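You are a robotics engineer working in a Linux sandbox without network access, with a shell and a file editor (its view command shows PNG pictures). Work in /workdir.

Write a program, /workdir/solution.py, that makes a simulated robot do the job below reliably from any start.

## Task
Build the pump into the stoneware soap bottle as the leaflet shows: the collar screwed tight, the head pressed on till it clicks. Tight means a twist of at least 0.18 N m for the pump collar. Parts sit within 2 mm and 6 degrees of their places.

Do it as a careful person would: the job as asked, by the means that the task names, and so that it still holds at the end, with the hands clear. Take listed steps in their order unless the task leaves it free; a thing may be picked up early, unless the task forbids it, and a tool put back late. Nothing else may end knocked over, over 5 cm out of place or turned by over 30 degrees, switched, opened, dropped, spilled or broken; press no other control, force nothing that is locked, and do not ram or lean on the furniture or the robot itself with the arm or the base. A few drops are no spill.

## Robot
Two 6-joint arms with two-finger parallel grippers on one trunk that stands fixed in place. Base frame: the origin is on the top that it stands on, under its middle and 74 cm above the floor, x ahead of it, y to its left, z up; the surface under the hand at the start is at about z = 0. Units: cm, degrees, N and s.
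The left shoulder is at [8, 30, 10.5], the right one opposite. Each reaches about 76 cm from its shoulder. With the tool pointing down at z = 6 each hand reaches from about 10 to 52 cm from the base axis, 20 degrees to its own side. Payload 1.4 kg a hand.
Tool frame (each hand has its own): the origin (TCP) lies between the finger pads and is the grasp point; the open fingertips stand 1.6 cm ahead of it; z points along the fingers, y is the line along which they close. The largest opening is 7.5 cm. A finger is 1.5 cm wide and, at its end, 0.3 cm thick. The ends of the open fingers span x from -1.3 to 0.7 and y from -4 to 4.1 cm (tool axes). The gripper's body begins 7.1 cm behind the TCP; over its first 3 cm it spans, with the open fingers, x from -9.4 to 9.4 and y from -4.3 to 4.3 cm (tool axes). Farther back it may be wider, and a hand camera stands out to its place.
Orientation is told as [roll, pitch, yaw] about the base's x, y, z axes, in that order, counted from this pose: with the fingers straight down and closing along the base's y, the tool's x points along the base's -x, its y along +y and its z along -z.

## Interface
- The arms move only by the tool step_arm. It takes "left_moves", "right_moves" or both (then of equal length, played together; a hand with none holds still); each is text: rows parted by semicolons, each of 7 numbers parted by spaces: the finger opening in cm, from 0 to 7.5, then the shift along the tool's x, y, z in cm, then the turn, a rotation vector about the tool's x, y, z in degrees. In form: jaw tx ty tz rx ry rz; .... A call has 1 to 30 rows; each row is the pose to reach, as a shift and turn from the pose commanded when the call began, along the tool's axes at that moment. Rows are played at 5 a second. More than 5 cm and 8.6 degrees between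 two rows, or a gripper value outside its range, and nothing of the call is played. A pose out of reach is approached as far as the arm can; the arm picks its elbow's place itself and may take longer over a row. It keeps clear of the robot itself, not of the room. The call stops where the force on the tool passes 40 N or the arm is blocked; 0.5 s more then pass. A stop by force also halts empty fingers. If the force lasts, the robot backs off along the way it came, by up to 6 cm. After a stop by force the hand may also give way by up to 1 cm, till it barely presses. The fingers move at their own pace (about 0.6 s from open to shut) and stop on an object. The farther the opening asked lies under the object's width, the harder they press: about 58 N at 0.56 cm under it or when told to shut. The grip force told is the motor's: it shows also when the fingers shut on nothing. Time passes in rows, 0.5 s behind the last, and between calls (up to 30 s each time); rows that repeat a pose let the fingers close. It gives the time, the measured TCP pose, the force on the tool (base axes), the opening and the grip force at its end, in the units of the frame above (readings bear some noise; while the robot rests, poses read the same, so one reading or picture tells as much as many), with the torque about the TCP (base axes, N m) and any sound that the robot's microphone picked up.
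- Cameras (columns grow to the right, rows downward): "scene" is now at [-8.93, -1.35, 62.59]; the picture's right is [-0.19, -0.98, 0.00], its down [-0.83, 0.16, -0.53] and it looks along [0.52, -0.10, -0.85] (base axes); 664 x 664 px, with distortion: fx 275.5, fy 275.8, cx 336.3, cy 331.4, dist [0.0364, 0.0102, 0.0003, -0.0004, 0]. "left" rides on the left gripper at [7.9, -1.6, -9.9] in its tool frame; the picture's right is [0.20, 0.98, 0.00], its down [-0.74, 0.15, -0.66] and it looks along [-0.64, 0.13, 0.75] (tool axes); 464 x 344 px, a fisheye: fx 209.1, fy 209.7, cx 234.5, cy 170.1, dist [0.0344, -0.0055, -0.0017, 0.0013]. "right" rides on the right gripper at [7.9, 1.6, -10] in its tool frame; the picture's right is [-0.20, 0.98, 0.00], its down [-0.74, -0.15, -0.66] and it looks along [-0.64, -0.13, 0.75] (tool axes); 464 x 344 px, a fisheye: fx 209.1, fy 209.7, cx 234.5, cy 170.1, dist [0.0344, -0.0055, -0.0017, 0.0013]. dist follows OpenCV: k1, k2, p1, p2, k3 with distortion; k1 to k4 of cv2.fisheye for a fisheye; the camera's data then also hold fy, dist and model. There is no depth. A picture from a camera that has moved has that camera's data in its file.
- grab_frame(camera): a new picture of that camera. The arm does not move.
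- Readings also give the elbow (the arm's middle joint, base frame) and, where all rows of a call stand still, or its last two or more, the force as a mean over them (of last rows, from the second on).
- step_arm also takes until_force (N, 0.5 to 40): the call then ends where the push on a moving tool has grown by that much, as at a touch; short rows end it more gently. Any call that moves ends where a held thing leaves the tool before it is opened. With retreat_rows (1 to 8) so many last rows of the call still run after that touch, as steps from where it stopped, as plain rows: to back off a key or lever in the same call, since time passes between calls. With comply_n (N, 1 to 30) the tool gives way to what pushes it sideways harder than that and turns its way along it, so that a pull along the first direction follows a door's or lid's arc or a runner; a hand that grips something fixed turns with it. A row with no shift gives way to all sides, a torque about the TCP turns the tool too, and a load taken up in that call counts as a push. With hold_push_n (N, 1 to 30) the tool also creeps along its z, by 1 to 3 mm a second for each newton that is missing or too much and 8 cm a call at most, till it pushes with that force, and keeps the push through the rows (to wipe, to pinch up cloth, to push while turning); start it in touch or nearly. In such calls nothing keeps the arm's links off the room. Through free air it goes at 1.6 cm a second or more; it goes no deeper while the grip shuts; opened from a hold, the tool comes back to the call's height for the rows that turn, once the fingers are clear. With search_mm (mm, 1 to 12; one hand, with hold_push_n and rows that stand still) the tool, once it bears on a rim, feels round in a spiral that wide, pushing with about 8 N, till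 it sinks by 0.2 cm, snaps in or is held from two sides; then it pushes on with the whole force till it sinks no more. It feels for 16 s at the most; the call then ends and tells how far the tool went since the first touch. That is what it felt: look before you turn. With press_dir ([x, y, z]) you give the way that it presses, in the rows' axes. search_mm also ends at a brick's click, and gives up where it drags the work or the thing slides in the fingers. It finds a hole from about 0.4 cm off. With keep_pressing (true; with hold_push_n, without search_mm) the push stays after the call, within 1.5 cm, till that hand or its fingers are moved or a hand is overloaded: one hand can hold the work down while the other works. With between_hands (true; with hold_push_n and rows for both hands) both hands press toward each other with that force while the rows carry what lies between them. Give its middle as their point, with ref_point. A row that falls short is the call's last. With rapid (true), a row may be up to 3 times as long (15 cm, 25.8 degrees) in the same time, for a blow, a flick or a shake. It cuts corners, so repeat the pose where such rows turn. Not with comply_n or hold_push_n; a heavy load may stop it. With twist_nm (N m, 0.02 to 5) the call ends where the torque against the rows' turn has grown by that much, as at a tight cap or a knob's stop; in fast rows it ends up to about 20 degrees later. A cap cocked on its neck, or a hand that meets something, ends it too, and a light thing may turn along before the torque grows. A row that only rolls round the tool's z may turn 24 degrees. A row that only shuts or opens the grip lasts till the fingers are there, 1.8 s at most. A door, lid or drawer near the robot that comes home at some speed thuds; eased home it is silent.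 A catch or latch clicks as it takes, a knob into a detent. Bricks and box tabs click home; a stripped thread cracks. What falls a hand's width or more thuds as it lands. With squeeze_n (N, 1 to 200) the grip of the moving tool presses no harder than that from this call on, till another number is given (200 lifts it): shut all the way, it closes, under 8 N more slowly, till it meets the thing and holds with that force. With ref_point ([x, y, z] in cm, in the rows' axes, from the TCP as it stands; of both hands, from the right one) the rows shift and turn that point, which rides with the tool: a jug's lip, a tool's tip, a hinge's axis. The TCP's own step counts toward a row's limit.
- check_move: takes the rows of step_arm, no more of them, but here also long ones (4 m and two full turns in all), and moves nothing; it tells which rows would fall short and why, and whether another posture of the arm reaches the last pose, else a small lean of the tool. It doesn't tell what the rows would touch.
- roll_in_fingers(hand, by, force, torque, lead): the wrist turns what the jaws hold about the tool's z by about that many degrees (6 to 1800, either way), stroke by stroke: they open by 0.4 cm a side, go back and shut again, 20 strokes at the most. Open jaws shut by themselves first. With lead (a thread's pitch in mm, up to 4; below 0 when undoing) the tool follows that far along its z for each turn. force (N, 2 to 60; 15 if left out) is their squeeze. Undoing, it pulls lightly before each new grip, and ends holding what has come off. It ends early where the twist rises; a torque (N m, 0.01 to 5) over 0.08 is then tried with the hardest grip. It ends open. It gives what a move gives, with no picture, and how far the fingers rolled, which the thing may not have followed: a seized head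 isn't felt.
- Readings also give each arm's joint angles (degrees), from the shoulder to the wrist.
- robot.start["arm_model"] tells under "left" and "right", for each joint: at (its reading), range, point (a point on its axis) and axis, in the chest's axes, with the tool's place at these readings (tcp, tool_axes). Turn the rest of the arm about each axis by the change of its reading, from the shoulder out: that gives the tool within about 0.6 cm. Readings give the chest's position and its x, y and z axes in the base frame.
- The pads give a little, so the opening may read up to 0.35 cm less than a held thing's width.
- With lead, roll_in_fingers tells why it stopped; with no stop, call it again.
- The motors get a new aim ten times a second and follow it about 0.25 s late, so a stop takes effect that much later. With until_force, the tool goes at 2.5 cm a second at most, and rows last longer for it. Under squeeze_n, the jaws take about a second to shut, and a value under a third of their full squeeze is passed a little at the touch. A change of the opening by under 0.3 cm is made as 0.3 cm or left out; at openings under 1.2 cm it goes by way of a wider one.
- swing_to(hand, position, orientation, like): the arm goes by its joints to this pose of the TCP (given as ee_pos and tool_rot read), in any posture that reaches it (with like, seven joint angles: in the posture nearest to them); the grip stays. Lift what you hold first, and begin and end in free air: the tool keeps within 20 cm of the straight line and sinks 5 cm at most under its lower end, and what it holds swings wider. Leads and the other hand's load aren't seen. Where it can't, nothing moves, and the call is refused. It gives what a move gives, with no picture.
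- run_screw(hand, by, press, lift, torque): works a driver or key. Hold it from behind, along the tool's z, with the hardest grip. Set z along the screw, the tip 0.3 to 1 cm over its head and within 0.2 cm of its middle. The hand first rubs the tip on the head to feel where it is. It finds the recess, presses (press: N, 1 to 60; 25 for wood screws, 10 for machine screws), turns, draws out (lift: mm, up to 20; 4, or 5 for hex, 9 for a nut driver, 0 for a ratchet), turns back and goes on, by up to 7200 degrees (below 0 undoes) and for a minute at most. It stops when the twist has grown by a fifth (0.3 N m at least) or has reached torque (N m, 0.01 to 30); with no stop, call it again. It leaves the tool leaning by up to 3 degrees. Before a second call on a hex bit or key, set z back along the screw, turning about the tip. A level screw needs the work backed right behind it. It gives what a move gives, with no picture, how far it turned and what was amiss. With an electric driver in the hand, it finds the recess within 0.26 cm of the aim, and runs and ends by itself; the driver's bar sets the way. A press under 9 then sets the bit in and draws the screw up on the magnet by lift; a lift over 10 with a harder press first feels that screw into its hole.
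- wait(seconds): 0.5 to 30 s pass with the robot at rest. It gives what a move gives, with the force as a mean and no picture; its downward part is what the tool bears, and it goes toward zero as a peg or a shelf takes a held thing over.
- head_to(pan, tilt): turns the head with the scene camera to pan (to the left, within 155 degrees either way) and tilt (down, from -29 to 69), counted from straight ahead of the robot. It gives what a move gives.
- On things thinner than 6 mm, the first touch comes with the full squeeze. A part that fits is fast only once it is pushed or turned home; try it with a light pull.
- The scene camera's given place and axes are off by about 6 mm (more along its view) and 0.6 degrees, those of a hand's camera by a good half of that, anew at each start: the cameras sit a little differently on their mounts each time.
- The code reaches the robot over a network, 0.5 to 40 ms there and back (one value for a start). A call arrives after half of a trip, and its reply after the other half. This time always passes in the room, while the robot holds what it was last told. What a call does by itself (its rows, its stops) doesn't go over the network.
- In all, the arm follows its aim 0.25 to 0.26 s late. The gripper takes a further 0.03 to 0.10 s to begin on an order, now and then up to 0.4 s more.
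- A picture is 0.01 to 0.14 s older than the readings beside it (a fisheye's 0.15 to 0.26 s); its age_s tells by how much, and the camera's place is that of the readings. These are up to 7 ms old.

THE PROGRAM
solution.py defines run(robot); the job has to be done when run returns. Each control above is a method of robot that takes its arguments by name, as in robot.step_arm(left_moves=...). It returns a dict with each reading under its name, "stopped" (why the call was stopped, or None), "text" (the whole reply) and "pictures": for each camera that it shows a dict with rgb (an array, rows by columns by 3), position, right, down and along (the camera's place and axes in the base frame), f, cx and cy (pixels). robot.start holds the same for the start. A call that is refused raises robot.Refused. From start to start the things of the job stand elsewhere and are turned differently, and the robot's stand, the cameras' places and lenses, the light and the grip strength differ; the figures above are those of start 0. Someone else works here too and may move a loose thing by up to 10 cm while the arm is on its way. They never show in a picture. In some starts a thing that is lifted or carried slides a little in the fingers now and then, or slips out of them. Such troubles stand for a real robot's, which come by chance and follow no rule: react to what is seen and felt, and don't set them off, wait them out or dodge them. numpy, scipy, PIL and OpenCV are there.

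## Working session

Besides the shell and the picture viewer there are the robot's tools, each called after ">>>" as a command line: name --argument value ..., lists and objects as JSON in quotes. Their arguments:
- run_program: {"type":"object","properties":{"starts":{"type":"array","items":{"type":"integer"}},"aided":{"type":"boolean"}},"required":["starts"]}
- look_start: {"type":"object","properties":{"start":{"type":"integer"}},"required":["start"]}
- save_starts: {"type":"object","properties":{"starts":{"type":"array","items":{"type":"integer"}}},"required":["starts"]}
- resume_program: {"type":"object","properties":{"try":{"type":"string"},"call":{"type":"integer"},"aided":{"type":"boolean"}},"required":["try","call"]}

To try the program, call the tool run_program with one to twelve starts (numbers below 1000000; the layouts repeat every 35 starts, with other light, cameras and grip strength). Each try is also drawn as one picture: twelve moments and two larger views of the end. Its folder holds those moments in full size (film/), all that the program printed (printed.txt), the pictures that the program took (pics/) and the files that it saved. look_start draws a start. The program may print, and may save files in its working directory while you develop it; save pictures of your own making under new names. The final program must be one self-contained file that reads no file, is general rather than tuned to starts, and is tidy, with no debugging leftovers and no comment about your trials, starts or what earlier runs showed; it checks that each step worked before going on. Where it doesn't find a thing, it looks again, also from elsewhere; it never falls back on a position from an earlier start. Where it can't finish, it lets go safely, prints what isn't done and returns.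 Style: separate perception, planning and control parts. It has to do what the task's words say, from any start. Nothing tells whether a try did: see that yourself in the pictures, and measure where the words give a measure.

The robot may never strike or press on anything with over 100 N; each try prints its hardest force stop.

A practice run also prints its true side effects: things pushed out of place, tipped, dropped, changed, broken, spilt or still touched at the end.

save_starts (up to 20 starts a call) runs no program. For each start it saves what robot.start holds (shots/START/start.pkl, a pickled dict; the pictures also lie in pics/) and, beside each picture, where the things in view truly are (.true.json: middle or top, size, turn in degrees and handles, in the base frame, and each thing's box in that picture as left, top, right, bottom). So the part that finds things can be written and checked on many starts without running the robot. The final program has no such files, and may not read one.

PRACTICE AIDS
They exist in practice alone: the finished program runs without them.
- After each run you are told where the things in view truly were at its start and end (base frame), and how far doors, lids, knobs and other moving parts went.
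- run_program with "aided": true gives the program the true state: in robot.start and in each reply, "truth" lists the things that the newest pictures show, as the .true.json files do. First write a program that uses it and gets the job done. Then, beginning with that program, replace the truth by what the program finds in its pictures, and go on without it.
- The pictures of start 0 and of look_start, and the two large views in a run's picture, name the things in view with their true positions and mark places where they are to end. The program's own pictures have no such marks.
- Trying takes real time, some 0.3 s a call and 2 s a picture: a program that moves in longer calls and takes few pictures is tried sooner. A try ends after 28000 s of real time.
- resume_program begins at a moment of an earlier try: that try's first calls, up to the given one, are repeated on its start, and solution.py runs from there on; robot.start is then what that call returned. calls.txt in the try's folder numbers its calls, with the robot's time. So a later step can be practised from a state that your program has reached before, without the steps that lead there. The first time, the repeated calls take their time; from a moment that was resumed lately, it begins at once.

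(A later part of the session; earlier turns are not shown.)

```bash
cd /workdir; python3 -c "
import json,numpy as np
names=['blue work board','soap pump leaflet','stoneware bottle','neck gasket','pump barrel','valve ball','pump spring','pump piston','pump collar','pump head']
T={}
for i in range(40):
    t=json.load(open(f'shots/{i}/pics/000_scene.true.json'))
    T[i]={x['name']:x for x in t['things']}
for n in names:
    print(n)
    for i in range(37):
        x=T[i].get(n)
        if x is None: print(i,'none'); continue
        b=T[i]['blue work board']; a=np.radians(b['yaw']); d=np.array(x['centre'][:2])-b['centre'][:2]
        u=d@[np.cos(a),np.sin(a)]; v=d@[-np.sin(a),np.cos(a)]
        if n in('neck gasket','valve ball','soap pump leaflet') and i>5: continue
        print(' ',i,x['centre'],x['size'] if i<2 else '',x['yaw'],x['tilt'],x['foot_top_z'],'uv %.1f %.1f'%(u,v))
"
```

```text
blue work board
  0 [33.4, 1.8, 2.4] [40.0, 28.0, 4.8] -96.0 0 [0.0, 4.8] uv 0.0 0.0
  1 [28.3, 0.3, 2.4] [40.0, 28.0, 4.8] -90.0 0 [0.0, 4.8] uv 0.0 0.0
  2 [33.0, -3.0, 2.4]  -90.0 0 [0.0, 4.8] uv 0.0 0.0
  3 [27.9, -8.7, 2.4]  -91.0 0 [0.0, 4.8] uv 0.0 0.0
  4 [32.4, 0.2, 2.4]  -83.0 0 [0.0, 4.8] uv 0.0 0.0
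  5 [27.5, 2.5, 2.4]  -94.0 0 [0.0, 4.8] uv 0.0 0.0
  6 [31.6, -2.7, 2.4]  -82.0 0 [0.0, 4.8] uv 0.0 0.0
  7 [33.0, 12.0, 2.4]  -90.0 0 [0.0, 4.8] uv 0.0 0.0
  8 [28.0, -3.0, 2.4]  -90.0 0 [0.0, 4.8] uv 0.0 0.0
  9 [27.5, -5.3, 2.4]  -92.0 0 [0.0, 4.8] uv 0.0 0.0
  10 [32.8, -7.9, 2.4]  -92.0 0 [0.0, 4.8] uv 0.0 0.0
  11 [26.8, -7.2, 2.4]  -92.0 0 [0.0, 4.8] uv 0.0 0.0
  12 [28.0, -8.0, 2.4]  -90.0 0 [0.0, 4.8] uv 0.0 0.0
  13 [32.5, 7.3, 2.4]  -89.0 0 [0.0, 4.8] uv 0.0 0.0
  14 [33.3, 7.8, 2.4]  -93.0 0 [0.0, 4.8] uv 0.0 0.0
  15 [32.7, 6.6, 2.4]  -94.0 0 [0.0, 4.8] uv 0.0 0.0
  16 [32.2, -0.6, 2.4]  -92.0 0 [0.0, 4.8] uv 0.0 0.0
  17 [33.5, 0.0, 2.4]  -96.0 0 [0.0, 4.8] uv 0.0 0.0
  18 [31.9, -8.2, 2.4]  -84.0 0 [0.0, 4.8] uv 0.0 0.0
  19 [31.8, 11.2, 2.4]  -100.0 0 [0.0, 4.8] uv 0.0 0.0
  20 [33.5, 3.1, 2.4]  -93.0 0 [0.0, 4.8] uv 0.0 0.0
  21 [32.2, -1.2, 2.4]  -90.0 0 [0.0, 4.8] uv 0.0 0.0
  22 [27.1, 4.8, 2.4]  -87.0 0 [0.0, 4.8] uv 0.0 0.0
  23 [33.3, 3.9, 2.4]  -90.0 0 [0.0, 4.8] uv 0.0 0.0
  24 [33.0, -3.0, 2.4]  -90.0 0 [0.0, 4.8] uv 0.0 0.0
  25 [33.6, 4.0, 2.4]  -89.0 0 [0.0, 4.8] uv 0.0 0.0
  26 [27.6, 0.8, 2.4]  -92.0 0 [0.0, 4.8] uv 0.0 0.0
  27 [31.4, -10.3, 2.4]  -93.0 0 [0.0, 4.8] uv 0.0 0.0
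  28 [33.5, 4.7, 2.4]  -83.0 0 [0.0, 4.8] uv 0.0 0.0
  29 [32.4, 9.0, 2.4]  -93.0 0 [0.0, 4.8] uv 0.0 0.0
  30 [32.7, -7.5, 2.4]  -89.0 0 [0.0, 4.8] uv 0.0 0.0
  31 [33.0, -3.0, 2.4]  -90.0 0 [0.0, 4.8] uv 0.0 0.0
  32 [28.5, -9.1, 2.4]  -89.0 0 [0.0, 4.8] uv 0.0 0.0
  33 [27.0, 1.9, 2.4]  -92.0 0 [0.0, 4.8] uv 0.0 0.0
  34 [28.3, 6.1, 2.4]  -89.0 0 [0.0, 4.8] uv 0.0 0.0
  35 [33.4, 1.8, 2.4]  -96.0 0 [0.0, 4.8] uv 0.0 0.0
  36 [28.3, 0.3, 2.4]  -90.0 0 [0.0, 4.8] uv 0.0 0.0
soap pump leaflet
  0 [65.0, -5.0, 13.3] [42.0, 19.3, 26.5] -95.0 0 [0.0, 26.5] uv 3.5 32.1
  1 [59.4, 7.7, 13.3] [42.0, 19.3, 26.5] -93.0 0 [0.0, 26.5] uv -7.4 31.1
  2 [63.6, -2.9, 13.3]  -86.0 0 [0.0, 26.5] uv -0.1 30.6
  3 [56.2, -3.2, 13.3]  -88.0 0 [0.0, 26.5] uv -6.0 28.2
  4 [61.7, 2.4, 13.3]  -94.0 0 [0.0, 26.5] uv 1.4 29.3
  5 [59.9, 9.0, 13.3]  -90.0 0 [0.0, 26.5] uv -8.7 31.9
stoneware bottle
  0 [41.1, 6.3, 6.4] [5.8, 5.8, 10.4] -39.0 0 [1.2, 11.6] uv -5.3 7.2
  1 [30.0, 2.7, 6.4] [5.8, 5.8, 10.4] -34.0 0 [1.2, 11.6] uv -2.4 1.7
  2 [35.9, 0.1, 6.4]  -110.0 0 [1.2, 11.6] uv -3.1 2.9
  3 [30.5, -13.8, 6.4]  -137.0 0 [1.2, 11.6] uv 5.1 2.7
  4 [37.9, -3.1, 6.4]  82.0 0 [1.2, 11.6] uv 3.9 5.1
  5 [30.3, 5.2, 6.4]  -104.0 0 [1.2, 11.6] uv -2.9 2.6
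  6 [39.9, 3.7, 6.4]  167.0 0 [1.2, 11.6] uv -5.2 9.1
  7 [37.9, 10.7, 6.4]  -3.0 0 [1.2, 11.6] uv 1.3 4.9
  8 [34.4, -3.1, 6.4]  -141.0 0 [1.2, 11.6] uv 0.1 6.4
  9 [35.0, -5.8, 6.4]  69.0 0 [1.2, 11.6] uv 0.2 7.5
  10 [34.1, -2.6, 6.4]  151.0 0 [1.2, 11.6] uv -5.3 1.1
  11 [35.6, -7.2, 6.4]  96.0 0 [1.2, 11.6] uv -0.3 8.8
  12 [29.0, -8.0, 6.4]  -90.0 0 [1.2, 11.6] uv 0.0 1.0
  13 [34.5, 2.9, 6.4]  141.0 0 [1.2, 11.6] uv 4.4 1.9
  14 [41.0, 12.0, 6.4]  63.0 0 [1.2, 11.6] uv -4.6 7.5
  15 [34.1, 2.4, 6.4]  -30.0 0 [1.2, 11.6] uv 4.1 1.7
  16 [40.8, -3.5, 6.4]  79.0 0 [1.2, 11.6] uv 2.6 8.7
  17 [36.9, 3.8, 6.4]  9.0 0 [1.2, 11.6] uv -4.1 3.0
  18 [38.1, -4.9, 6.4]  67.0 0 [1.2, 11.6] uv -2.6 6.5
  19 [34.8, 3.8, 6.4]  -102.0 0 [1.2, 11.6] uv 6.8 4.2
  20 [39.5, 7.6, 6.4]  45.0 0 [1.2, 11.6] uv -4.8 5.8
  21 [35.8, -5.2, 6.4]  74.0 0 [1.2, 11.6] uv 4.0 3.6
  22 [30.7, 8.3, 6.4]  115.0 0 [1.2, 11.6] uv -3.3 3.8
  23 [40.8, 10.2, 6.4]  60.0 0 [1.2, 11.6] uv -6.3 7.5
  24 [36.7, 2.7, 6.4]  -1.0 0 [1.2, 11.6] uv -5.7 3.7
  25 [34.6, 4.0, 6.4]  -89.0 0 [1.2, 11.6] uv 0.0 1.0
  26 [35.7, 4.3, 6.4]  -89.0 0 [1.2, 11.6] uv -3.8 8.0
  27 [38.2, -10.7, 6.4]  167.0 0 [1.2, 11.6] uv 0.0 6.8
  28 [37.7, 3.6, 6.4]  -97.0 0 [1.2, 11.6] uv 1.6 4.0
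  29 [39.1, 3.8, 6.4]  -115.0 0 [1.2, 11.6] uv 4.8 7.0
  30 [38.3, -6.2, 6.4]  -131.0 0 [1.2, 11.6] uv -1.2 5.6
  31 [40.4, -8.0, 6.4]  -15.0 0 [1.2, 11.6] uv 5.0 7.4
  32 [31.1, -7.8, 6.4]  15.0 0 [1.2, 11.6] uv -1.3 2.6
  33 [35.4, 2.7, 6.4]  -164.0 0 [1.2, 11.6] uv -1.1 8.4
  34 [36.3, 1.9, 6.4]  129.0 0 [1.2, 11.6] uv 4.3 7.9
  35 [41.1, 6.3, 6.4]  -39.0 0 [1.2, 11.6] uv -5.3 7.2
  36 [30.0, 2.7, 6.4]  -34.0 0 [1.2, 11.6] uv -2.4 1.7
neck gasket
  0 [28.7, 9.8, 2.3] [2.9, 2.9, 0.3] -96.0 0 [2.1, 2.4] uv -7.5 -5.5
  1 [22.9, 7.9, 2.3] [2.9, 2.9, 0.3] -90.0 0 [2.1, 2.4] uv -7.6 -5.4
  2 [27.5, 4.5, 2.3]  -90.0 0 [2.1, 2.4] uv -7.5 -5.5
  3 [22.5, -1.1, 2.3]  -91.0 0 [2.1, 2.4] uv -7.5 -5.5
  4 [26.1, 7.0, 2.3]  -83.0 0 [2.1, 2.4] uv -7.5 -5.4
  5 [22.6, 10.4, 2.3]  -94.0 0 [2.1, 2.4] uv -7.5 -5.4
pump barrel
  0 [43.9, 17.5, 2.2] [2.9, 2.9, 10.8] 100.0 84 [0.3, 4.2] uv -16.7 8.8
  1 [22.5, 18.9, 2.2] [2.9, 2.9, 10.8] -87.0 84 [0.3, 4.2] uv -18.6 -5.8
  2 [43.4, 17.4, 1.5]  101.0 91 [0.0, 3.0] uv -20.4 10.4
  3 [19.5, 8.3, 2.3]  153.0 91 [0.8, 3.8] uv -16.9 -8.7
  4 [43.1, -11.0, 2.2]  -165.0 84 [0.3, 4.2] uv 12.4 9.3
  5 [17.4, -9.1, 2.2]  -166.0 84 [0.3, 4.2] uv 12.3 -9.3
  6 [34.2, -19.6, 2.3]  23.0 91 [0.7, 3.8] uv 17.1 0.2
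  7 [46.1, -6.8, 2.2]  -96.0 84 [0.3, 4.2] uv 18.8 13.1
  8 [32.2, 14.2, 2.2]  -43.0 84 [0.3, 4.2] uv -17.2 4.2
  9 [27.0, -23.7, 2.2]  -176.0 84 [0.3, 4.2] uv 18.4 0.1
  10 [43.1, 6.4, 2.2]  36.0 84 [0.3, 4.2] uv -14.7 9.8
  11 [14.4, -1.0, 2.2]  132.0 84 [-0.3, 4.7] uv -5.8 -12.6
  12 [43.6, -6.3, 1.5]  -149.0 90 [-0.5, 3.5] uv -1.7 15.6
  13 [42.8, 17.1, 2.2]  -15.0 84 [0.3, 4.2] uv -9.6 10.5
  14 [40.8, -4.2, 2.2]  -149.0 84 [-0.3, 4.7] uv 11.6 8.1
  15 [42.0, -5.6, 2.2]  -2.0 84 [0.3, 4.2] uv 11.5 10.1
  16 [27.9, 11.6, 2.2]  94.0 84 [0.3, 4.2] uv -12.0 -4.7
  17 [18.2, 4.3, 1.5]  138.0 90 [-0.3, 3.3] uv -2.7 -15.7
  18 [46.2, -25.4, 2.2]  -178.0 84 [0.3, 4.2] uv 18.6 12.4
  19 [40.3, -2.4, 2.2]  32.0 84 [0.3, 4.2] uv 11.9 10.7
  20 [27.0, 19.5, 2.2]  -9.0 84 [0.3, 4.2] uv -16.0 -7.3
  21 [44.1, -6.9, 2.2]  -48.0 84 [0.3, 4.2] uv 5.7 11.9
  22 [39.8, -2.9, 2.2]  -121.0 84 [0.3, 4.2] uv 8.4 12.3
  23 [44.4, -6.5, 2.2]  28.0 84 [0.3, 4.2] uv 10.4 11.1
  24 [11.7, -3.9, 1.0]  64.0 84 [-1.6, 3.6] uv 0.9 -21.3
  25 [26.5, 2.8, 2.2]  -91.0 84 [0.3, 4.2] uv 1.1 -7.1
  26 [38.6, 12.1, 2.2]  133.0 84 [0.3, 4.2] uv -11.7 10.6
  27 [20.1, -4.3, 2.3]  57.0 91 [0.2, 4.3] uv -5.4 -11.6
  28 [25.4, 25.7, 1.5]  66.0 90 [0.0, 2.9] uv -21.8 -5.5
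  29 [41.5, 17.7, 2.2]  -73.0 84 [0.3, 4.2] uv -9.2 8.6
  30 [21.4, 2.1, 2.4]  -98.0 93 [0.7, 4.1] uv -9.8 -11.1
  31 [26.3, 17.8, 1.5]  -118.0 91 [-0.5, 3.5] uv -20.8 -6.7
  32 [24.4, 10.2, 2.2]  59.0 84 [0.3, 4.2] uv -19.4 -3.8
  33 [25.5, 19.2, 2.3]  154.0 91 [0.7, 3.8] uv -17.2 -2.1
  34 [16.6, 18.2, 2.2]  -177.0 84 [0.3, 4.2] uv -12.3 -11.5
  35 [43.9, 17.5, 2.2]  100.0 84 [0.3, 4.2] uv -16.7 8.8
  36 [22.5, 18.9, 2.2]  -87.0 84 [0.3, 4.2] uv -18.6 -5.8
valve ball
  0 [26.6, -5.6, 2.9] [1.2, 1.2, 1.2] -96.0 0 [2.3, 3.5] uv 8.1 -6.0
  1 [22.3, -7.6, 2.9] [1.2, 1.2, 1.2] -90.0 0 [2.3, 3.5] uv 7.9 -6.0
  2 [27.0, -11.0, 2.9]  -90.0 0 [2.3, 3.5] uv 8.0 -6.0
  3 [21.8, -16.6, 2.9]  -91.0 0 [2.3, 3.5] uv 8.0 -6.0
  4 [27.3, -8.4, 2.9]  -83.0 0 [2.3, 3.5] uv 7.9 -6.1
  5 [21.0, -5.0, 2.9]  -94.0 0 [2.3, 3.5] uv 7.9 -6.0
13 none
14 none
15 none
16 none
22 none
26 none
28 none
32 none
pump spring
  0 [45.7, 13.3, 2.3] [1.4, 1.5, 2.2] 62.0 0 [1.2, 3.4] uv -12.7 11.0
  1 [38.3, 16.6, 2.3] [1.4, 1.5, 2.2] -81.0 0 [1.2, 3.4] uv -16.3 10.0
  2 [24.8, 8.7, 2.3]  -130.0 0 [1.2, 3.4] uv -11.7 -8.2
  3 [40.2, 3.3, 2.3]  56.0 0 [1.2, 3.4] uv -12.2 12.1
  4 [29.0, 15.9, 2.3]  54.0 0 [1.2, 3.4] uv -16.0 -1.5
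  5 [37.0, -1.5, 2.3]  66.0 0 [1.2, 3.4] uv 3.3 9.8
  6 [37.2, 15.0, 2.3]  34.0 0 [1.2, 3.4] uv -16.7 8.0
  7 [17.5, 12.5, 1.1]  -93.0 0 [0.0, 2.2] uv -0.5 -15.5
  8 [25.8, 19.3, 1.1]  -46.0 0 [0.0, 2.2] uv -22.3 -2.2
  9 [16.6, 4.1, 2.3]  -49.0 0 [1.2, 3.4] uv -9.0 -11.2
  10 [22.4, -8.8, 2.3]  26.0 0 [1.2, 3.4] uv 1.3 -10.4
  11 [16.2, 8.8, 2.3]  -44.0 0 [1.2, 3.4] uv -15.6 -11.2
  12 [14.8, -2.7, 2.3]  -52.0 0 [1.2, 3.4] uv -5.3 -13.2
  13 [39.6, 24.4, 2.3]  -178.0 0 [1.2, 3.4] uv -17.0 7.4
  14 [20.1, 0.3, 2.3]  -94.0 0 [1.2, 3.4] uv 8.2 -12.8
  15 [16.4, 13.0, 0.7]  -82.0 90 [-0.2, 1.7] uv -5.2 -16.7
  16 [48.2, -15.7, 1.1]  -176.0 0 [0.0, 2.2] uv 14.5 16.5
  17 [42.6, -1.5, 2.3]  -124.0 0 [1.2, 3.4] uv 0.5 9.2
  18 [29.0, 7.4, 2.3]  66.0 0 [1.2, 3.4] uv -15.8 -1.3
  19 [37.0, 25.3, 2.3]  136.0 0 [1.2, 3.4] uv -14.8 2.7
  20 [22.8, -7.5, 2.3]  8.0 0 [1.2, 3.4] uv 11.1 -10.1
  21 [45.3, 0.1, 2.3]  113.0 0 [1.2, 3.4] uv -1.3 13.1
  22 [42.6, -7.2, 1.1]  -127.0 0 [0.0, 2.2] uv 12.8 14.9
  23 [19.7, 15.5, 2.3]  -170.0 0 [1.2, 3.4] uv -11.6 -13.6
  24 [34.4, 15.7, 2.3]  64.0 0 [1.2, 3.4] uv -18.7 1.4
  25 [43.6, -0.1, 2.3]  -73.0 0 [1.2, 3.4] uv 4.3 9.9
  26 [41.1, 0.9, 2.3]  -61.0 0 [1.2, 3.4] uv -0.6 13.5
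  27 [40.8, -1.7, 2.3]  -131.0 0 [1.2, 3.4] uv -9.1 8.9
  28 [16.9, 16.8, 1.1]  67.0 0 [0.0, 2.2] uv -14.0 -15.0
  29 [43.2, 12.4, 2.3]  132.0 0 [1.2, 3.4] uv -4.0 10.6
  30 [30.2, 10.6, 2.3]  -31.0 0 [1.2, 3.4] uv -18.1 -2.2
  31 [42.5, 18.2, 1.1]  114.0 0 [0.0, 2.2] uv -21.2 9.5
  32 [12.7, 2.1, 1.1]  -113.0 0 [0.0, 2.2] uv -11.5 -15.6
  33 [15.6, 8.7, 2.3]  43.0 0 [1.2, 3.4] uv -6.4 -11.6
  34 [17.1, -3.5, 2.3]  148.0 0 [1.2, 3.4] uv 9.4 -11.4
  35 [45.7, 13.3, 2.3]  62.0 0 [1.2, 3.4] uv -12.7 11.0
  36 [38.3, 16.6, 2.3]  -81.0 0 [1.2, 3.4] uv -16.3 10.0
pump piston
  0 [26.1, -1.3, 3.0] [1.5, 1.5, 3.6] -115.0 0 [1.2, 4.8] uv 3.8 -6.9
  1 [22.3, -0.7, 3.0] [1.5, 1.5, 3.6] 64.0 0 [1.2, 4.8] uv 1.0 -6.0
  2 [35.0, -13.7, 3.0]  125.0 0 [1.2, 4.8] uv 10.7 2.0
  3 [27.3, 1.7, 3.0]  -179.0 0 [1.2, 4.8] uv -10.4 -0.8
  4 [30.8, -6.8, 3.0]  15.0 0 [1.2, 4.8] uv 6.8 -2.4
  5 [27.3, 12.8, 3.0]  -168.0 0 [1.2, 4.8] uv -10.3 -0.9
  6 [30.2, -9.6, 3.0]  -31.0 0 [1.2, 4.8] uv 6.6 -2.3
  7 [32.8, 16.9, 3.0]  -162.0 0 [1.2, 4.8] uv -4.9 -0.2
  8 [26.9, -13.5, 3.0]  -60.0 0 [1.2, 4.8] uv 10.5 -1.1
  9 [26.1, 1.5, 3.0]  -109.0 0 [1.2, 4.8] uv -6.7 -1.6
  10 [33.5, -10.0, 3.0]  -24.0 0 [1.2, 4.8] uv 2.1 0.8
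  11 [26.5, -15.8, 3.0]  -82.0 0 [1.2, 4.8] uv 8.6 0.0
  12 [34.5, -15.5, 3.0]  -90.0 0 [1.2, 4.8] uv 7.5 6.5
  13 [38.4, 15.8, 3.0]  -133.0 0 [1.2, 4.8] uv -8.4 6.0
  14 [28.1, 7.2, 3.0]  -170.0 0 [1.2, 4.8] uv 0.9 -5.2
  15 [34.5, 17.1, 3.0]  -122.0 0 [1.2, 4.8] uv -10.6 1.1
  16 [36.8, 7.6, 3.0]  -101.0 0 [1.2, 4.8] uv -8.4 4.3
  17 [29.6, -4.8, 3.0]  25.0 0 [1.2, 4.8] uv 5.2 -3.4
  18 [30.5, -18.7, 3.0]  16.0 0 [1.2, 4.8] uv 10.3 -2.5
  19 [28.7, 0.6, 3.0]  105.0 0 [1.2, 4.8] uv 11.0 -1.2
  20 [30.0, 1.8, 3.0]  144.0 0 [1.2, 4.8] uv 1.5 -3.4
  21 [32.3, 7.6, 3.0]  157.0 0 [1.2, 4.8] uv -8.8 0.1
  22 [22.4, 1.7, 3.0]  -100.0 0 [1.2, 4.8] uv 2.8 -4.9
  23 [28.9, 0.0, 3.0]  -118.0 0 [1.2, 4.8] uv 3.9 -4.4
  24 [33.1, -10.7, 3.0]  -91.0 0 [1.2, 4.8] uv 7.7 0.1
  25 [38.8, 12.5, 3.0]  -150.0 0 [1.2, 4.8] uv -8.4 5.3
  26 [30.2, -6.5, 3.0]  -171.0 0 [1.2, 4.8] uv 7.2 2.9
  27 [31.5, -9.9, 3.0]  24.0 0 [1.2, 4.8] uv -0.4 0.1
  28 [31.2, -1.3, 3.0]  147.0 0 [1.2, 4.8] uv 5.7 -3.0
  29 [31.3, -0.3, 3.0]  87.0 0 [1.2, 4.8] uv 9.3 -0.6
  30 [31.6, -2.6, 3.0]  175.0 0 [1.2, 4.8] uv -4.9 -1.0
  31 [33.6, -10.0, 3.0]  128.0 0 [1.2, 4.8] uv 7.0 0.6
  32 [24.7, -7.8, 3.0]  104.0 0 [1.2, 4.8] uv -1.4 -3.8
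  33 [31.8, 10.4, 3.0]  -96.0 0 [1.2, 4.8] uv -8.7 4.5
  34 [24.0, 9.1, 3.0]  -134.0 0 [1.2, 4.8] uv -3.1 -4.2
  35 [26.1, -1.3, 3.0]  -115.0 0 [1.2, 4.8] uv 3.8 -6.9
  36 [22.3, -0.7, 3.0]  64.0 0 [1.2, 4.8] uv 1.0 -6.0
pump collar
  0 [36.7, -20.5, 2.1] [3.7, 3.7, 2.9] -13.0 22 [-0.1, 4.2] uv 21.8 5.6
  1 [26.4, -22.0, 1.5] [3.7, 3.7, 2.9] -12.0 0 [0.0, 2.9] uv 22.3 -1.9
  2 [49.7, 5.7, 1.9]  85.0 90 [-0.1, 3.9] uv -8.7 16.7
  3 [12.1, -2.4, 2.0]  164.0 21 [-0.1, 4.2] uv -6.0 -15.9
  4 [27.4, -18.7, 2.7]  35.0 0 [1.2, 4.1] uv 18.1 -7.3
  5 [40.4, -11.3, 2.7]  -171.0 0 [1.2, 4.1] uv 12.9 13.8
  6 [27.9, 15.1, 2.7]  129.0 0 [1.2, 4.1] uv -18.1 -1.2
  7 [32.9, 24.4, 2.7]  -127.0 0 [1.2, 4.1] uv -12.4 -0.1
  8 [20.8, 14.1, 2.7]  156.0 0 [1.2, 4.1] uv -17.1 -7.2
  9 [20.1, -7.2, 2.7]  82.0 0 [1.2, 4.1] uv 2.2 -7.3
  10 [27.6, 8.6, 2.7]  118.0 0 [1.2, 4.1] uv -16.3 -5.8
  11 [13.5, 2.0, 2.7]  -56.0 0 [1.2, 4.1] uv -8.7 -13.6
  12 [16.7, 5.0, 2.7]  -92.0 0 [1.2, 4.1] uv -13.0 -11.3
  13 [17.2, 5.2, 2.2]  157.0 28 [-0.2, 4.6] uv 1.8 -15.3
  14 [45.1, -6.7, 2.7]  -72.0 0 [1.2, 4.1] uv 13.9 12.5
  15 [21.5, -14.6, 2.0]  53.0 21 [-0.2, 4.3] uv 21.9 -9.7
  16 [22.7, -23.0, 1.8]  -176.0 90 [0.0, 3.7] uv 22.7 -8.7
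  17 [44.5, -10.8, 2.7]  -150.0 0 [1.2, 4.1] uv 9.6 12.1
  18 [21.0, -17.6, 2.7]  -108.0 0 [1.2, 4.1] uv 8.2 -11.8
  19 [43.7, 12.0, 2.7]  126.0 0 [1.2, 4.1] uv -2.9 11.6
  20 [26.5, -19.0, 1.5]  53.0 0 [0.0, 2.9] uv 22.4 -5.8
  21 [45.4, -15.8, 2.7]  178.0 0 [1.2, 4.1] uv 14.6 13.2
  22 [41.6, -12.7, 2.7]  7.0 0 [1.2, 4.1] uv 18.2 13.6
  23 [42.2, -19.1, 1.9]  4.0 90 [-0.4, 4.2] uv 23.0 8.9
  24 [26.3, -26.0, 1.8]  10.0 90 [-0.7, 4.3] uv 23.0 -6.7
  25 [46.7, 7.6, 2.7]  -85.0 0 [1.2, 4.1] uv -3.4 13.2
  26 [14.6, -9.7, 2.7]  -56.0 0 [1.2, 4.1] uv 10.9 -12.6
  27 [21.0, 7.2, 2.7]  -20.0 0 [1.2, 4.1] uv -16.9 -11.3
  28 [46.4, 10.9, 2.7]  174.0 0 [1.2, 4.1] uv -4.6 13.6
  29 [32.1, -7.4, 2.7]  178.0 0 [1.2, 4.1] uv 16.4 0.6
  30 [45.8, -5.4, 2.7]  -169.0 0 [1.2, 4.1] uv -1.9 13.1
  31 [20.4, -8.0, 2.7]  120.0 0 [1.2, 4.1] uv 5.0 -12.6
  32 [42.0, -7.2, 2.7]  151.0 0 [1.2, 4.1] uv -1.7 13.5
  33 [37.8, -18.3, 2.7]  -38.0 0 [1.2, 4.1] uv 19.8 11.5
  34 [13.0, 2.7, 2.1]  35.0 27 [-0.3, 4.6] uv 3.1 -15.4
  35 [36.7, -20.5, 2.1]  -13.0 22 [-0.1, 4.2] uv 21.8 5.6
  36 [26.4, -22.0, 1.5]  -12.0 0 [0.0, 2.9] uv 22.3 -1.9
pump head
  0 [42.5, -10.1, 2.3] [2.6, 5.7, 2.2] 113.0 0 [1.2, 3.4] uv 10.9 10.3
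  1 [14.1, 10.1, 2.3] [2.6, 5.7, 2.2] -48.0 0 [1.2, 3.4] uv -9.8 -14.2
  2 [27.3, -25.9, 1.1]  75.0 0 [0.0, 2.2] uv 22.9 -5.7
  3 [45.5, -9.7, 1.1]  -9.0 180 [0.0, 2.2] uv 0.7 17.6
  4 [43.6, 8.0, 2.3]  -22.0 0 [1.2, 3.4] uv -6.4 12.1
  5 [41.8, 5.9, 2.3]  7.0 0 [1.2, 3.4] uv -4.4 14.0
  6 [25.6, -24.1, 2.3]  61.0 0 [1.2, 3.4] uv 20.4 -8.9
  7 [21.3, 19.8, 2.3]  -108.0 0 [1.2, 3.4] uv -7.8 -11.7
  8 [40.8, -14.4, 2.3]  -121.0 0 [1.2, 3.4] uv 11.4 12.8
  9 [34.9, -30.3, 1.1]  95.0 0 [0.0, 2.2] uv 24.7 8.3
  10 [42.4, -28.2, 2.3]  43.0 0 [1.2, 3.4] uv 20.0 10.3
  11 [20.3, -6.7, 2.3]  66.0 0 [1.2, 3.4] uv -0.3 -6.5
  12 [25.5, 6.9, 2.3]  76.0 0 [1.2, 3.4] uv -14.9 -2.5
  13 [43.9, -7.9, 2.3]  -144.0 0 [1.2, 3.4] uv 15.4 11.1
  14 [20.7, -11.2, 2.3]  -35.0 0 [1.2, 3.4] uv 19.6 -11.6
  15 [21.8, 23.5, 2.3]  -135.0 0 [1.2, 3.4] uv -16.1 -12.1
  16 [42.7, 11.7, 2.3]  27.0 0 [1.2, 3.4] uv -12.7 10.1
  17 [21.7, -8.0, 2.3]  -97.0 0 [1.2, 3.4] uv 9.2 -10.9
  18 [33.4, -28.3, 1.3]  128.0 7 [-0.1, 2.7] uv 20.1 -0.6
  19 [20.4, 26.3, 1.3]  114.0 6 [-0.1, 2.8] uv -12.9 -13.8
  20 [31.7, -9.2, 2.3]  157.0 0 [1.2, 3.4] uv 12.4 -1.2
  21 [16.4, -16.2, 1.4]  -87.0 32 [-1.1, 3.9] uv 15.0 -15.8
  22 [33.3, -19.7, 1.1]  -82.0 180 [0.0, 2.2] uv 24.8 4.9
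  23 [33.6, -14.0, 2.3]  92.0 0 [1.2, 3.4] uv 17.9 0.3
  24 [44.4, -5.9, 2.3]  75.0 0 [1.2, 3.4] uv 2.9 11.4
  25 [35.5, -17.2, 1.1]  111.0 0 [0.0, 2.2] uv 21.2 1.5
  26 [18.3, -0.3, 2.3]  -45.0 0 [1.2, 3.4] uv 1.4 -9.3
  27 [29.7, -26.8, 2.3]  3.0 0 [1.2, 3.4] uv 16.6 -0.8
  28 [38.6, -8.6, 2.3]  123.0 0 [1.2, 3.4] uv 13.8 3.4
  29 [20.7, 8.6, 2.3]  -164.0 0 [1.2, 3.4] uv 1.0 -11.7
  30 [22.2, -16.6, 2.3]  11.0 0 [1.2, 3.4] uv 8.9 -10.7
  31 [13.7, -18.8, 1.1]  31.0 180 [0.0, 2.2] uv 15.8 -19.3
  32 [30.1, -21.3, 2.3]  -23.0 0 [1.2, 3.4] uv 12.2 1.4
  33 [18.8, -22.9, 0.8]  -14.0 68 [-1.4, 3.1] uv 25.1 -7.3
  34 [39.5, -12.3, 2.3]  25.0 0 [1.2, 3.4] uv 18.6 10.9
  35 [42.5, -10.1, 2.3]  113.0 0 [1.2, 3.4] uv 10.9 10.3
  36 [14.1, 10.1, 2.3]  -48.0 0 [1.2, 3.4] uv -9.8 -14.2
```

```bash
cd /workdir; mkdir -p dev; cat > dev/xlib.py <<'EOF'
import numpy as np, cv2, pickle, time, os
from scipy.spatial.transform import Rotation as Rot
R0=np.diag([-1.,1,-1])
def rpy2R(r): return Rot.from_euler('xyz',r,degrees=True).as_matrix()@R0
def R2rpy(R): return Rot.from_matrix(R@R0).as_euler('xyz',degrees=True)
def rv(v): return Rot.from_rotvec(np.radians(v)).as_matrix()
def lg(R): return np.degrees(Rot.from_matrix(R).as_rotvec())
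class X:
    def __init__(s,robot):
        s.r=robot; s.last=robot.start; s.log=[('start',{},s.strip(robot.start))]
        s.jaw={h:s.last[h+'_finger_gap'] for h in('left','right')}
        s.cmd={h:s.pose(h) for h in('left','right')}
    def strip(s,d):
        o={k:v for k,v in d.items() if k!='pictures'}
        return o
    def call(s,name,**kw):
        t=time.time()
        d=getattr(s.r,name)(**kw)
        o=s.strip(d)
        if name=='grab_frame': o['pictures']={c:dict(p) for c,p in d['pictures'].items()}
        s.log.append((name,kw,o))
        if 'left_ee_pos' in d: s.last=d
        s.dt=time.time()-t
        return d
    def pose(s,h): return np.array(s.last[h+'_ee_pos'],float),rpy2R(s.last[h+'_tool_rot'])
    def move(s,h,p,R,jaw=None,step=3.,ang=7.,ref='meas',**kw):
        if jaw is not None: s.jaw[h]=jaw
        p0,Ra=s.pose(h) if ref=='meas' else s.cmd[h]
        d=Ra.T@(np.array(p)-p0); w=lg(Ra.T@R)
        n=max(1,int(np.ceil(max(np.linalg.norm(d)/step,np.linalg.norm(w)/ang))))
        rows=';'.join(' '.join('%.3f'%v for v in [s.jaw[h],*(d*k/n),*(w*k/n)]) for k in range(1,n+1))
        pc,Rc=s.cmd[h]; s.cmd[h]=(pc+Rc@d,Rc@rv(w))
        return s.call('step_arm',**{h+'_moves':rows},**kw)
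    def err(s,h,p,R):
        p0,Ra=s.pose(h); return np.round(np.array(p)-p0,2),np.round(lg(R@Ra.T),2)
    def goto(s,h,p,R,n=3,**kw):
        for i in range(n):
            d=s.move(h,p,R,**kw)
            e=s.err(h,p,R)
            print(h,'goto',i,e,d['stopped'],d[h+'_contact_force'],'t=%.1f real %.2f'%(d['time_s'],s.dt),list(d['pictures']))
    def pic(s,c):
        d=s.call('grab_frame',camera=c); return d
    def save(s,name='log.pkl'): pickle.dump(s.log,open(name,'wb'))
def look_R(h,along,yaw=0):
    pass
EOF
cat dev/xlib.py > solution.py; cat >> solution.py <<'EOF'
def run(robot):
    x=X(robot)
    print(os.getcwd(), robot.start.keys())
    print(robot.start.get('truth'))
    x.goto('right',[39,-29,20],rpy2R([0,0,0]),n=3)
    print(x.last['text'])
    d=x.pic('right'); print(d.keys(), d['text'], x.dt)
    x.goto('right',[36,-12,16],rpy2R([0,0,0]),n=4)
    x.pic('right')
    # collar
    x.goto('right',[36.7,-20.5,8],rpy2R([0,0,0]),n=4)
    x.pic('right')
    x.goto('right',[42.5,-10.1,6],rpy2R([0,0,0]),n=4)
    x.pic('right')
    x.goto('right',[28,-4,7],rpy2R([0,0,0]),n=4)
    x.pic('right')
    x.goto('right',[28,-4,7],rpy2R([0,0,0]),n=1,jaw=0)
    x.pic('right')
    x.goto('right',[30,-4,20],rpy2R([0,0,0]),n=1,jaw=7.5)
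    x.goto('right',[41.1,6.3,15],rpy2R([0,0,30]),n=3)
    x.pic('right')
    x.pic('scene')
    x.goto('right',[45,-5,20],rpy2R([0,-30,0]),n=2)
    x.pic('right')
    x.goto('right',[35,-25,20],rpy2R([0,0,0]),n=2)
    x.goto('left',[40,25,18],rpy2R([0,0,0]),n=2)
    x.goto('left',[44,17,8],rpy2R([0,0,0]),n=2)
    x.pic('left')
    x.goto('left',[30,12,12],rpy2R([0,0,0]),n=2)
    x.goto('left',[28.7,9.8,5],rpy2R([0,0,0]),n=2)
    x.pic('left')
    x.save()
EOF
```

```text
(no output)
```

>>> run_program --starts '[0]' --aided true

```text
start 0: the program ran to its end; ended at 36 s after 47 calls; force stops 0; side effects: none; picture: runs/003_start0/film.png
truly, at the start (base frame, cm): stoneware bottle middle [41.1, 6.3, 6.4], turned -39.0 degrees; neck gasket middle [28.7, 9.8, 2.3], turned -96.0 degrees; pump barrel middle [43.9, 17.5, 2.2], turned 100.0 degrees; valve ball middle [26.6, -5.6, 2.9], turned -96.0 degrees; pump spring middle [45.7, 13.3, 2.3], turned 62.0 degrees; pump piston middle [26.1, -1.3, 3.0], turned -115.0 degrees; pump collar middle [36.7, -20.5, 2.1], turned -13.0 degrees; pump head middle [42.5, -10.1, 2.3], turned 113.0 degrees; blue work board middle [33.4, 1.8, 2.4], turned -96.0 degrees; soap pump leaflet middle [65.0, -5.0, 13.3], turned -95.0 degrees; salts carton middle [54.5, 60.5, 1.0], turned -175.0 degrees; nail brush middle [66.0, 60.5, 1.1], turned 170.0 degrees; lavender soap middle [54.0, 68.5, 1.1], turned 175.0 degrees
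truly, at the end (base frame, cm): stoneware bottle middle [41.1, 6.3, 6.4], turned -39.0 degrees; neck gasket middle [28.7, 9.8, 2.3], turned -96.0 degrees; pump barrel middle [43.9, 17.5, 2.2], turned 100.0 degrees; valve ball middle [26.6, -5.6, 2.9], turned -96.0 degrees; pump piston middle [26.1, -1.3, 3.0], turned -115.0 degrees; pump collar middle [36.7, -20.5, 2.1], turned -13.0 degrees; pump head middle [42.5, -10.1, 2.3], turned 113.0 degrees; blue work board middle [33.4, 1.8, 2.4], turned -96.0 degrees; soap pump leaflet middle [65.0, -5.0, 13.3], turned -95.0 degrees
 3 (array([ 0.08, -0.01, -0.02]), array([ 0.2, -0.5,  0.6])) None [-2.5, -2.1, -1.2] t=13.6 real 0.44 []
right goto 0 (array([-0.23,  0.03,  0.85]), array([ 0.82, -1.09, -1.81])) None [1.4, 0.7, 1.3] t=15.3 real 0.93 []
right goto 1 (array([-0.03, -0.19, -0.06]), array([-0.7,  0.4,  0.6])) None [2.0, 0.7, 0.5] t=16.2 real 0.46 []
right goto 2 (array([ 0.02, -0.19, -0.05]), array([-0.5,  0.3,  0.9])) None [1.1, 0.4, -0.2] t=16.9 real 0.42 []
right goto 3 (array([ 0.06, -0.14, -0.05]), array([-0.4,  0.2,  0.8])) None [-0.4, -0.5, 0.3] t=17.6 real 0.75 []
right goto 0 (array([ 0.13, -0.01, -0.07]), array([-0.2,  0.1,  0.1])) None [0.5, 1.6, 0.4] t=18.4 real 0.48 []
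right goto 0 (array([ 1.02, -0.21,  4.46]), array([-0.8,  0.7, -0.7])) None [-1.1, -2.0, -1.1] t=19.8 real 0.72 []
right goto 0 (array([11.76,  9.82, -0.31]), array([-0.47,  0.18, 27.9 ])) None [-2.2, -2.2, -1.2] t=20.5 real 0.42 []
right goto 1 (array([11.12,  9.44, -0.11]), array([-0.85,  0.37, 26.  ])) None [-1.7, -1.8, -1.9] t=21.4 real 0.46 []
right goto 2 (array([10.76,  9.16, -0.03]), array([-1.01,  0.53, 25.49])) None [-2.4, -1.3, -1.8] t=22.1 real 0.40 []
right goto 0 (array([ 0.89, -0.14,  0.1 ]), array([-0.34, -1.6 , -0.6 ])) None [-1.6, -2.7, -1.8] t=24.0 real 0.97 []
right goto 1 (array([-0.01, -0.19,  0.02]), array([ 0.17,  0.2 , -0.3 ])) None [-2.1, -2.1, -3.0] t=24.7 real 0.41 []
right goto 0 (array([-4.2 , -4.94,  0.93]), array([1.18, 9.29, 1.09])) None [2.8, 1.0, 1.7] t=26.7 real 1.03 []
right goto 1 (array([-3.73, -4.67,  1.02]), array([1.03, 8.6 , 0.47])) None [2.9, 0.6, 1.0] t=27.4 real 0.43 []
left goto 0 (array([-0.05, -1.81,  2.65]), array([0.81, 1.59, 0.81])) None [-2.1, -0.2, -1.2] t=28.4 real 0.77 []
left goto 1 (array([ 0.44, -1.75,  2.56]), array([0.7, 0.5, 0.1])) None [-2.7, 1.1, -1.7] t=29.1 real 0.40 []
left goto 0 (array([ 0.52, -0.19, -0.2 ]), array([-0.11, -1.4 ,  0.5 ])) None [-3.0, 0.8, -1.4] t=30.8 real 0.86 []
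left goto 1 (array([-0.12,  0.03, -0.24]), array([ 0.3,  0.1, -0.4])) None [-1.4, 1.4, -0.8] t=31.5 real 0.39 []
left goto 0 (array([-1.05,  0.46,  0.94]), array([-0.1,  0.5,  0.6])) None [1.7, -0.6, 0.5] t=33.3 real 0.94 []
left goto 1 (array([-0.26,  0.25,  0.25]), array([-0. ,  0.9, -0.5])) None [1.4, -0.6, 1.0] t=34.0 real 0.63 []
left goto 0 (array([ 0.82, -0.89, -1.21]), array([-0.8, -0.6, -0.2])) None [1.8, -0.1, 0.2] t=35.1 real 0.60 []
left goto 1 (array([-0.15,  0.09,  0.15]), array([-0. ,  0.4, -0.2])) None [0.9, 0.4, 0.5] t=35.9 real 0.39 []
```

```bash
cd /workdir; ls -R runs/003_start0 | head -60; cut -c1-400 runs/003_start0/printed.txt | head -70; cut -c1-250 runs/003_start0/calls.txt | head -50; ls
```

```text
runs/003_start0:
calls.txt
film
film.png
log.pkl
pics
printed.txt
solution.py

runs/003_start0/film:
00_0s.png
01_5s.png
02_5s.png
03_11s.png
04_17s.png
05_22s.png
06_22s.png
07_22s.png
08_27s.png
09_33s.png
10_33s.png
11_36s.png

runs/003_start0/pics:
000_left.json
000_left.png
000_right.json
000_right.png
000_scene.json
000_scene.png
004_right.json
004_right.png
010_right.json
010_right.png
015_right.json
015_right.png
021_right.json
021_right.png
027_right.json
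027_right.png
029_right.json
029_right.png
035_right.json
035_right.png
036_scene.json
036_scene.png
039_right.json
039_right.png
047_left.json
047_left.png
053_left.json
053_left.png
/workdir/runs/003_start0 dict_keys(['stopped', 'text', 'time_s', 'left_ee_pos', 'left_tool_rot', 'left_contact_force', 'left_moment', 'left_finger_gap', 'left_grasp_force', 'left_joint angles', 'left_elbow', 'right_ee_pos', 'right_tool_rot', 'right_contact_force', 'right_moment', 'right_finger_gap', 'right_grasp_force', 'right_joint angles', 'right_elbow', 'chest position', 'chest axes', 'head pan
[{'name': 'stoneware bottle', 'centre': [41.1, 6.3, 6.4], 'size': [5.8, 5.8, 10.4], 'yaw': -39.0, 'tilt': 0, 'foot_top_z': [1.2, 11.6]}, {'name': 'neck gasket', 'centre': [28.7, 9.8, 2.3], 'size': [2.9, 2.9, 0.3], 'yaw': -96.0, 'tilt': 0, 'foot_top_z': [2.1, 2.4]}, {'name': 'pump barrel', 'centre': [43.9, 17.5, 2.2], 'size': [2.9, 2.9, 10.8], 'yaw': 100.0, 'tilt': 84, 'foot_top_z': [0.3, 4.2]}, {'
right goto 0 (array([-0.43,  0.3 ,  5.2 ]), array([-0.6, -0.7,  0.3])) None [-1.5, -1.4, -0.9] t=1.0 real 0.56 []
right goto 1 (array([-0.27,  0.34,  5.13]), array([-0.6 , -1.  ,  0.21])) None [-0.2, -0.1, -0.7] t=1.7 real 0.42 []
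right goto 2 (array([-0.28,  0.31,  5.1 ]), array([-0.6, -0.9,  0.2])) None [1.3, -0.8, 0.2] t=2.4 real 0.43 []
time_s: 2.4
left_ee_pos: [39.78, 29.31, 11.75]
left_tool_rot: [-0.7, 0.2, 0.1]
left_contact_force: [-0.3, 0.1, 1.7]
left_moment: [0.02, -0.02, -0.01]
left_finger_gap: 7.5
left_grasp_force: 0.1
left_joint angles: [0.7, 24.8, 0.0, 76.1, 79.3, 89.3, 0.8]
left_elbow: [19.11, 29.82, 34.51]
right_ee_pos: [39.28, -29.31, 14.9]
right_tool_rot: [0.6, 0.9, -0.2]
right_contact_force: [1.3, -0.8, 0.2]
right_moment: [-0.02, 0.0, 0.02]
right_finger_gap: 7.5
right_grasp_force: 0.0
right_joint angles: [0.8, 25.2, 0.0, 68.4, 87.3, 89.4, 1.0]
right_elbow: [19.21, -29.82, 34.39]
right hand out of reach, approached as far as the arm can: row 1 (row 1: joint 4 at its end (1 is at the shoulder); short by 2.4 cm and 0.0 degrees)
right joints allow a turn about the tool's z of: [120.0, -120.0]
chest position: [0.0, -0.02, 10.52]
chest axes: [[1.0, 0.0, 0.0], [0.0, 1.0, 0.0], [0.0, 0.0, 1.0]]
head pan, tilt: [-10.8, 58.0]
dict_keys(['stopped', 'text', 'taken', 'truth', 'pictures']) taken 0.4864768981933594
right goto 0 (array([-1.4 ,  6.61,  0.41]), array([-0.7 ,  0.19, -1.5 ])) None [1.4, 0.9, -0.2] t=3.8 real 0.71 []
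right goto 1 (array([-0.25,  3.43,  0.4 ]), array([ 0.1,  0.4, -0.5])) None [0.1, 0.1, -1.0] t=4.7 real 0.52 []
right goto 2 (array([-0.18,  2.8 ,  0.26]), array([-0.1,  0.8,  0.3])) None [-0.7, -0.9, -1.2] t=5.5 real 0.41 []
right goto 3 (array([-0.08,  1.86, -0.15]), array([-0.6 ,  1.6 ,  0.29])) None [-1.5, -0.7, -1.5] t=6.2 real 0.71 []
right goto 0 (array([ 0.32, -0.25,  0.13]), array([ 0.78, -1.61,  1.69])) None [1.6, 0.5, -0.2] t=7.6 real 0.73 []
right goto 1 (array([-0.32, -0.16,  0.42]), array([ 0.2,  0.1, -0.4])) None [2.2, 0.3, 0.1] t=8.3 real 0.43 []
right goto 2 (array([-0.31,  0.13, -0.16]), array([-0.2,  1.3, -0.4])) None [1.5, 0.7, 0.3] t=9.1 real 0.41 []
right goto 3 (array([-0.04,  0.14, -0.18]), array([-0. ,  0.7, -0.5])) None [0.8, 0.3, -0.4] t=9.8 real 0.46 []
right goto 0 (array([ 0.04,  0.28, -0.65]), array([-0.61,  1.3 , -0.91])) None [-2.3, -0.7, -1.5] t=11.4 real 0.87 []
right goto 1 (array([ 0.19,  0.16, -0.13]), array([ 0.3, -0.5,  0.5])) None [-2.1, -0.9, -1.4] t=12.1 real 0.68 []
right goto 2 (array([ 0.13,  0.05, -0.07]), array([ 0.3, -0.5,  0.6])) None [-3.0, -1.6, -1.6] t=12.8 real 0.45 []
right goto 3 (array([ 0.08, -0.01, -0.02]), array([ 0.2, -0.5,  0.6])) None [-2.5, -2.1, -1.2] t=13.6 real 0.44 []
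right goto 0 (array([-0.23,  0.03,  0.85]), array([ 0.82, -1.09, -1.81])) None [1.4, 0.7, 1.3] t=15.3 real 0.93 []
right goto 1 (array([-0.03, -0.19, -0.06]), array([-0.7,  0.4,  0.6])) None [2.0, 0.7, 0.5] t=16.2 real 0.46 []
right goto 2 (array([ 0.02, -0.19, -0.05]), array([-0.5,  0.3,  0.9])) None [1.1, 0.4, -0.2] t=16.9 real 0.42 []
right goto 3 (array([ 0.06, -0.14, -0.05]), array([-0.4,  0.2,  0.8])) None [-0.4, -0.5, 0.3] t=17.6 real 0.75 []
right goto 0 (array([ 0.13, -0.01, -0.07]), array([-0.2,  0.1,  0.1])) None [0.5, 1.6, 0.4] t=18.4 real 0.48 []
right goto 0 (array([ 1.02, -0.21,  4.46]), array([-0.8,  0.7, -0.7])) None [-1.1, -2.0, -1.1] t=19.8 real 0.72 []
right goto 0 (array([11.76,  9.82, -0.31]), array([-0.47,  0.18, 27.9 ])) None [-2.2, -2.2, -1.2] t=20.5 real 0.42 []
right goto 1 (array([11.12,  9.44, -0.11]), array([-0.85,  0.37, 26.  ])) None [-1.7, -1.8, -1.9] t=21.4 real 0.46 []
right goto 2 (array([10.76,  9.16, -0.03]), array([-1.01,  0.53, 25.49])) None [-2.4, -1.3, -1.8] t=22.1 real 0.40 []
right goto 0 (array([ 0.89, -0.14,  0.1 ]), array([-0.34, -1.6 , -0.6 ])) None [-1.6, -2.7, -1.8] t=24.0 real 0.97 []
right goto 1 (array([-0.01, -0.19,  0.02]), array([ 0.17,  0.2 , -0.3 ])) None [-2.1, -2.1, -3.0] t=24.7 real 0.41 []
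right goto 0 (array([-4.2 , -4.94,  0.93]), array([1.18, 9.29, 1.09])) None [2.8, 1.0, 1.7] t=26.7 real 1.03 []
right goto 1 (array([-3.73, -4.67,  1.02]), array([1.03, 8.6 , 0.47])) None [2.9, 0.6, 1.0] t=27.4 real 0.43 []
left goto 0 (array([-0.05, -1.81,  2.65]), array([0.81, 1.59, 0.81])) None [-2.1, -0.2, -1.2] t=28.4 real 0.77 []
left goto 1 (array([ 0.44, -1.75,  2.56]), array([0.7, 0.5, 0.1])) None [-2.7, 1.1, -1.7] t=29.1 real 0.40 []
left goto 0 (array([ 0.52, -0.19, -0.2 ]), array([-0.11, -1.4 ,  0.5 ])) None [-3.0, 0.8, -1.4] t=30.8 real 0.86 []
left goto 1 (array([-0.12,  0.03, -0.24]), array([ 0.3,  0.1, -0.4])) None [-1.4, 1.4, -0.8] t=31.5 real 0.39 []
left goto 0 (array([-1.05,  0.46,  0.94]), array([-0.1,  0.5,  0.6])) None [1.7, -0.6, 0.5] t=33.3 real 0.94 []
left goto 1 (array([-0.26,  0.25,  0.25]), array([-0. ,  0.9, -0.5])) None [1.4, -0.6, 1.0] t=34.0 real 0.63 []
left goto 0 (array([ 0.82, -0.89, -1.21]), array([-0.8, -0.6, -0.2])) None [1.8, -0.1, 0.2] t=35.1 real 0.60 []
left goto 1 (array([-0.15,  0.09,  0.15]), array([-0. ,  0.4, -0.2])) None [0.9, 0.4, 0.5] t=35.9 real 0.39 []
1 1.0 s step_arm
2 1.7 s step_arm
3 2.4 s step_arm
4 2.5 s grab_frame
5 3.8 s step_arm
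6 4.7 s step_arm
7 5.5 s step_arm
8 6.2 s step_arm
9 6.2 s grab_frame
10 7.6 s step_arm
11 8.3 s step_arm
12 9.1 s step_arm
13 9.8 s step_arm
14 9.8 s grab_frame
15 11.4 s step_arm
16 12.1 s step_arm
17 12.8 s step_arm
18 13.6 s step_arm
19 13.6 s grab_frame
20 15.3 s step_arm
21 16.2 s step_arm
22 16.9 s step_arm
23 17.6 s step_arm
24 17.7 s grab_frame
25 18.4 s step_arm
26 18.4 s grab_frame
27 19.8 s step_arm
28 20.5 s step_arm
29 21.4 s step_arm
30 22.1 s step_arm
31 22.1 s grab_frame
32 22.1 s grab_frame
33 24.0 s step_arm
34 24.7 s step_arm
35 24.8 s grab_frame
36 26.7 s step_arm
37 27.4 s step_arm
38 28.4 s step_arm
39 29.1 s step_arm
40 30.8 s step_arm
41 31.5 s step_arm
42 31.5 s grab_frame
43 33.3 s step_arm
44 34.0 s step_arm
45 35.1 s step_arm
46 35.9 s step_arm
47 35.9 s grab_frame
dev
pics
runs
shots
solution.py
start0
tmp
```

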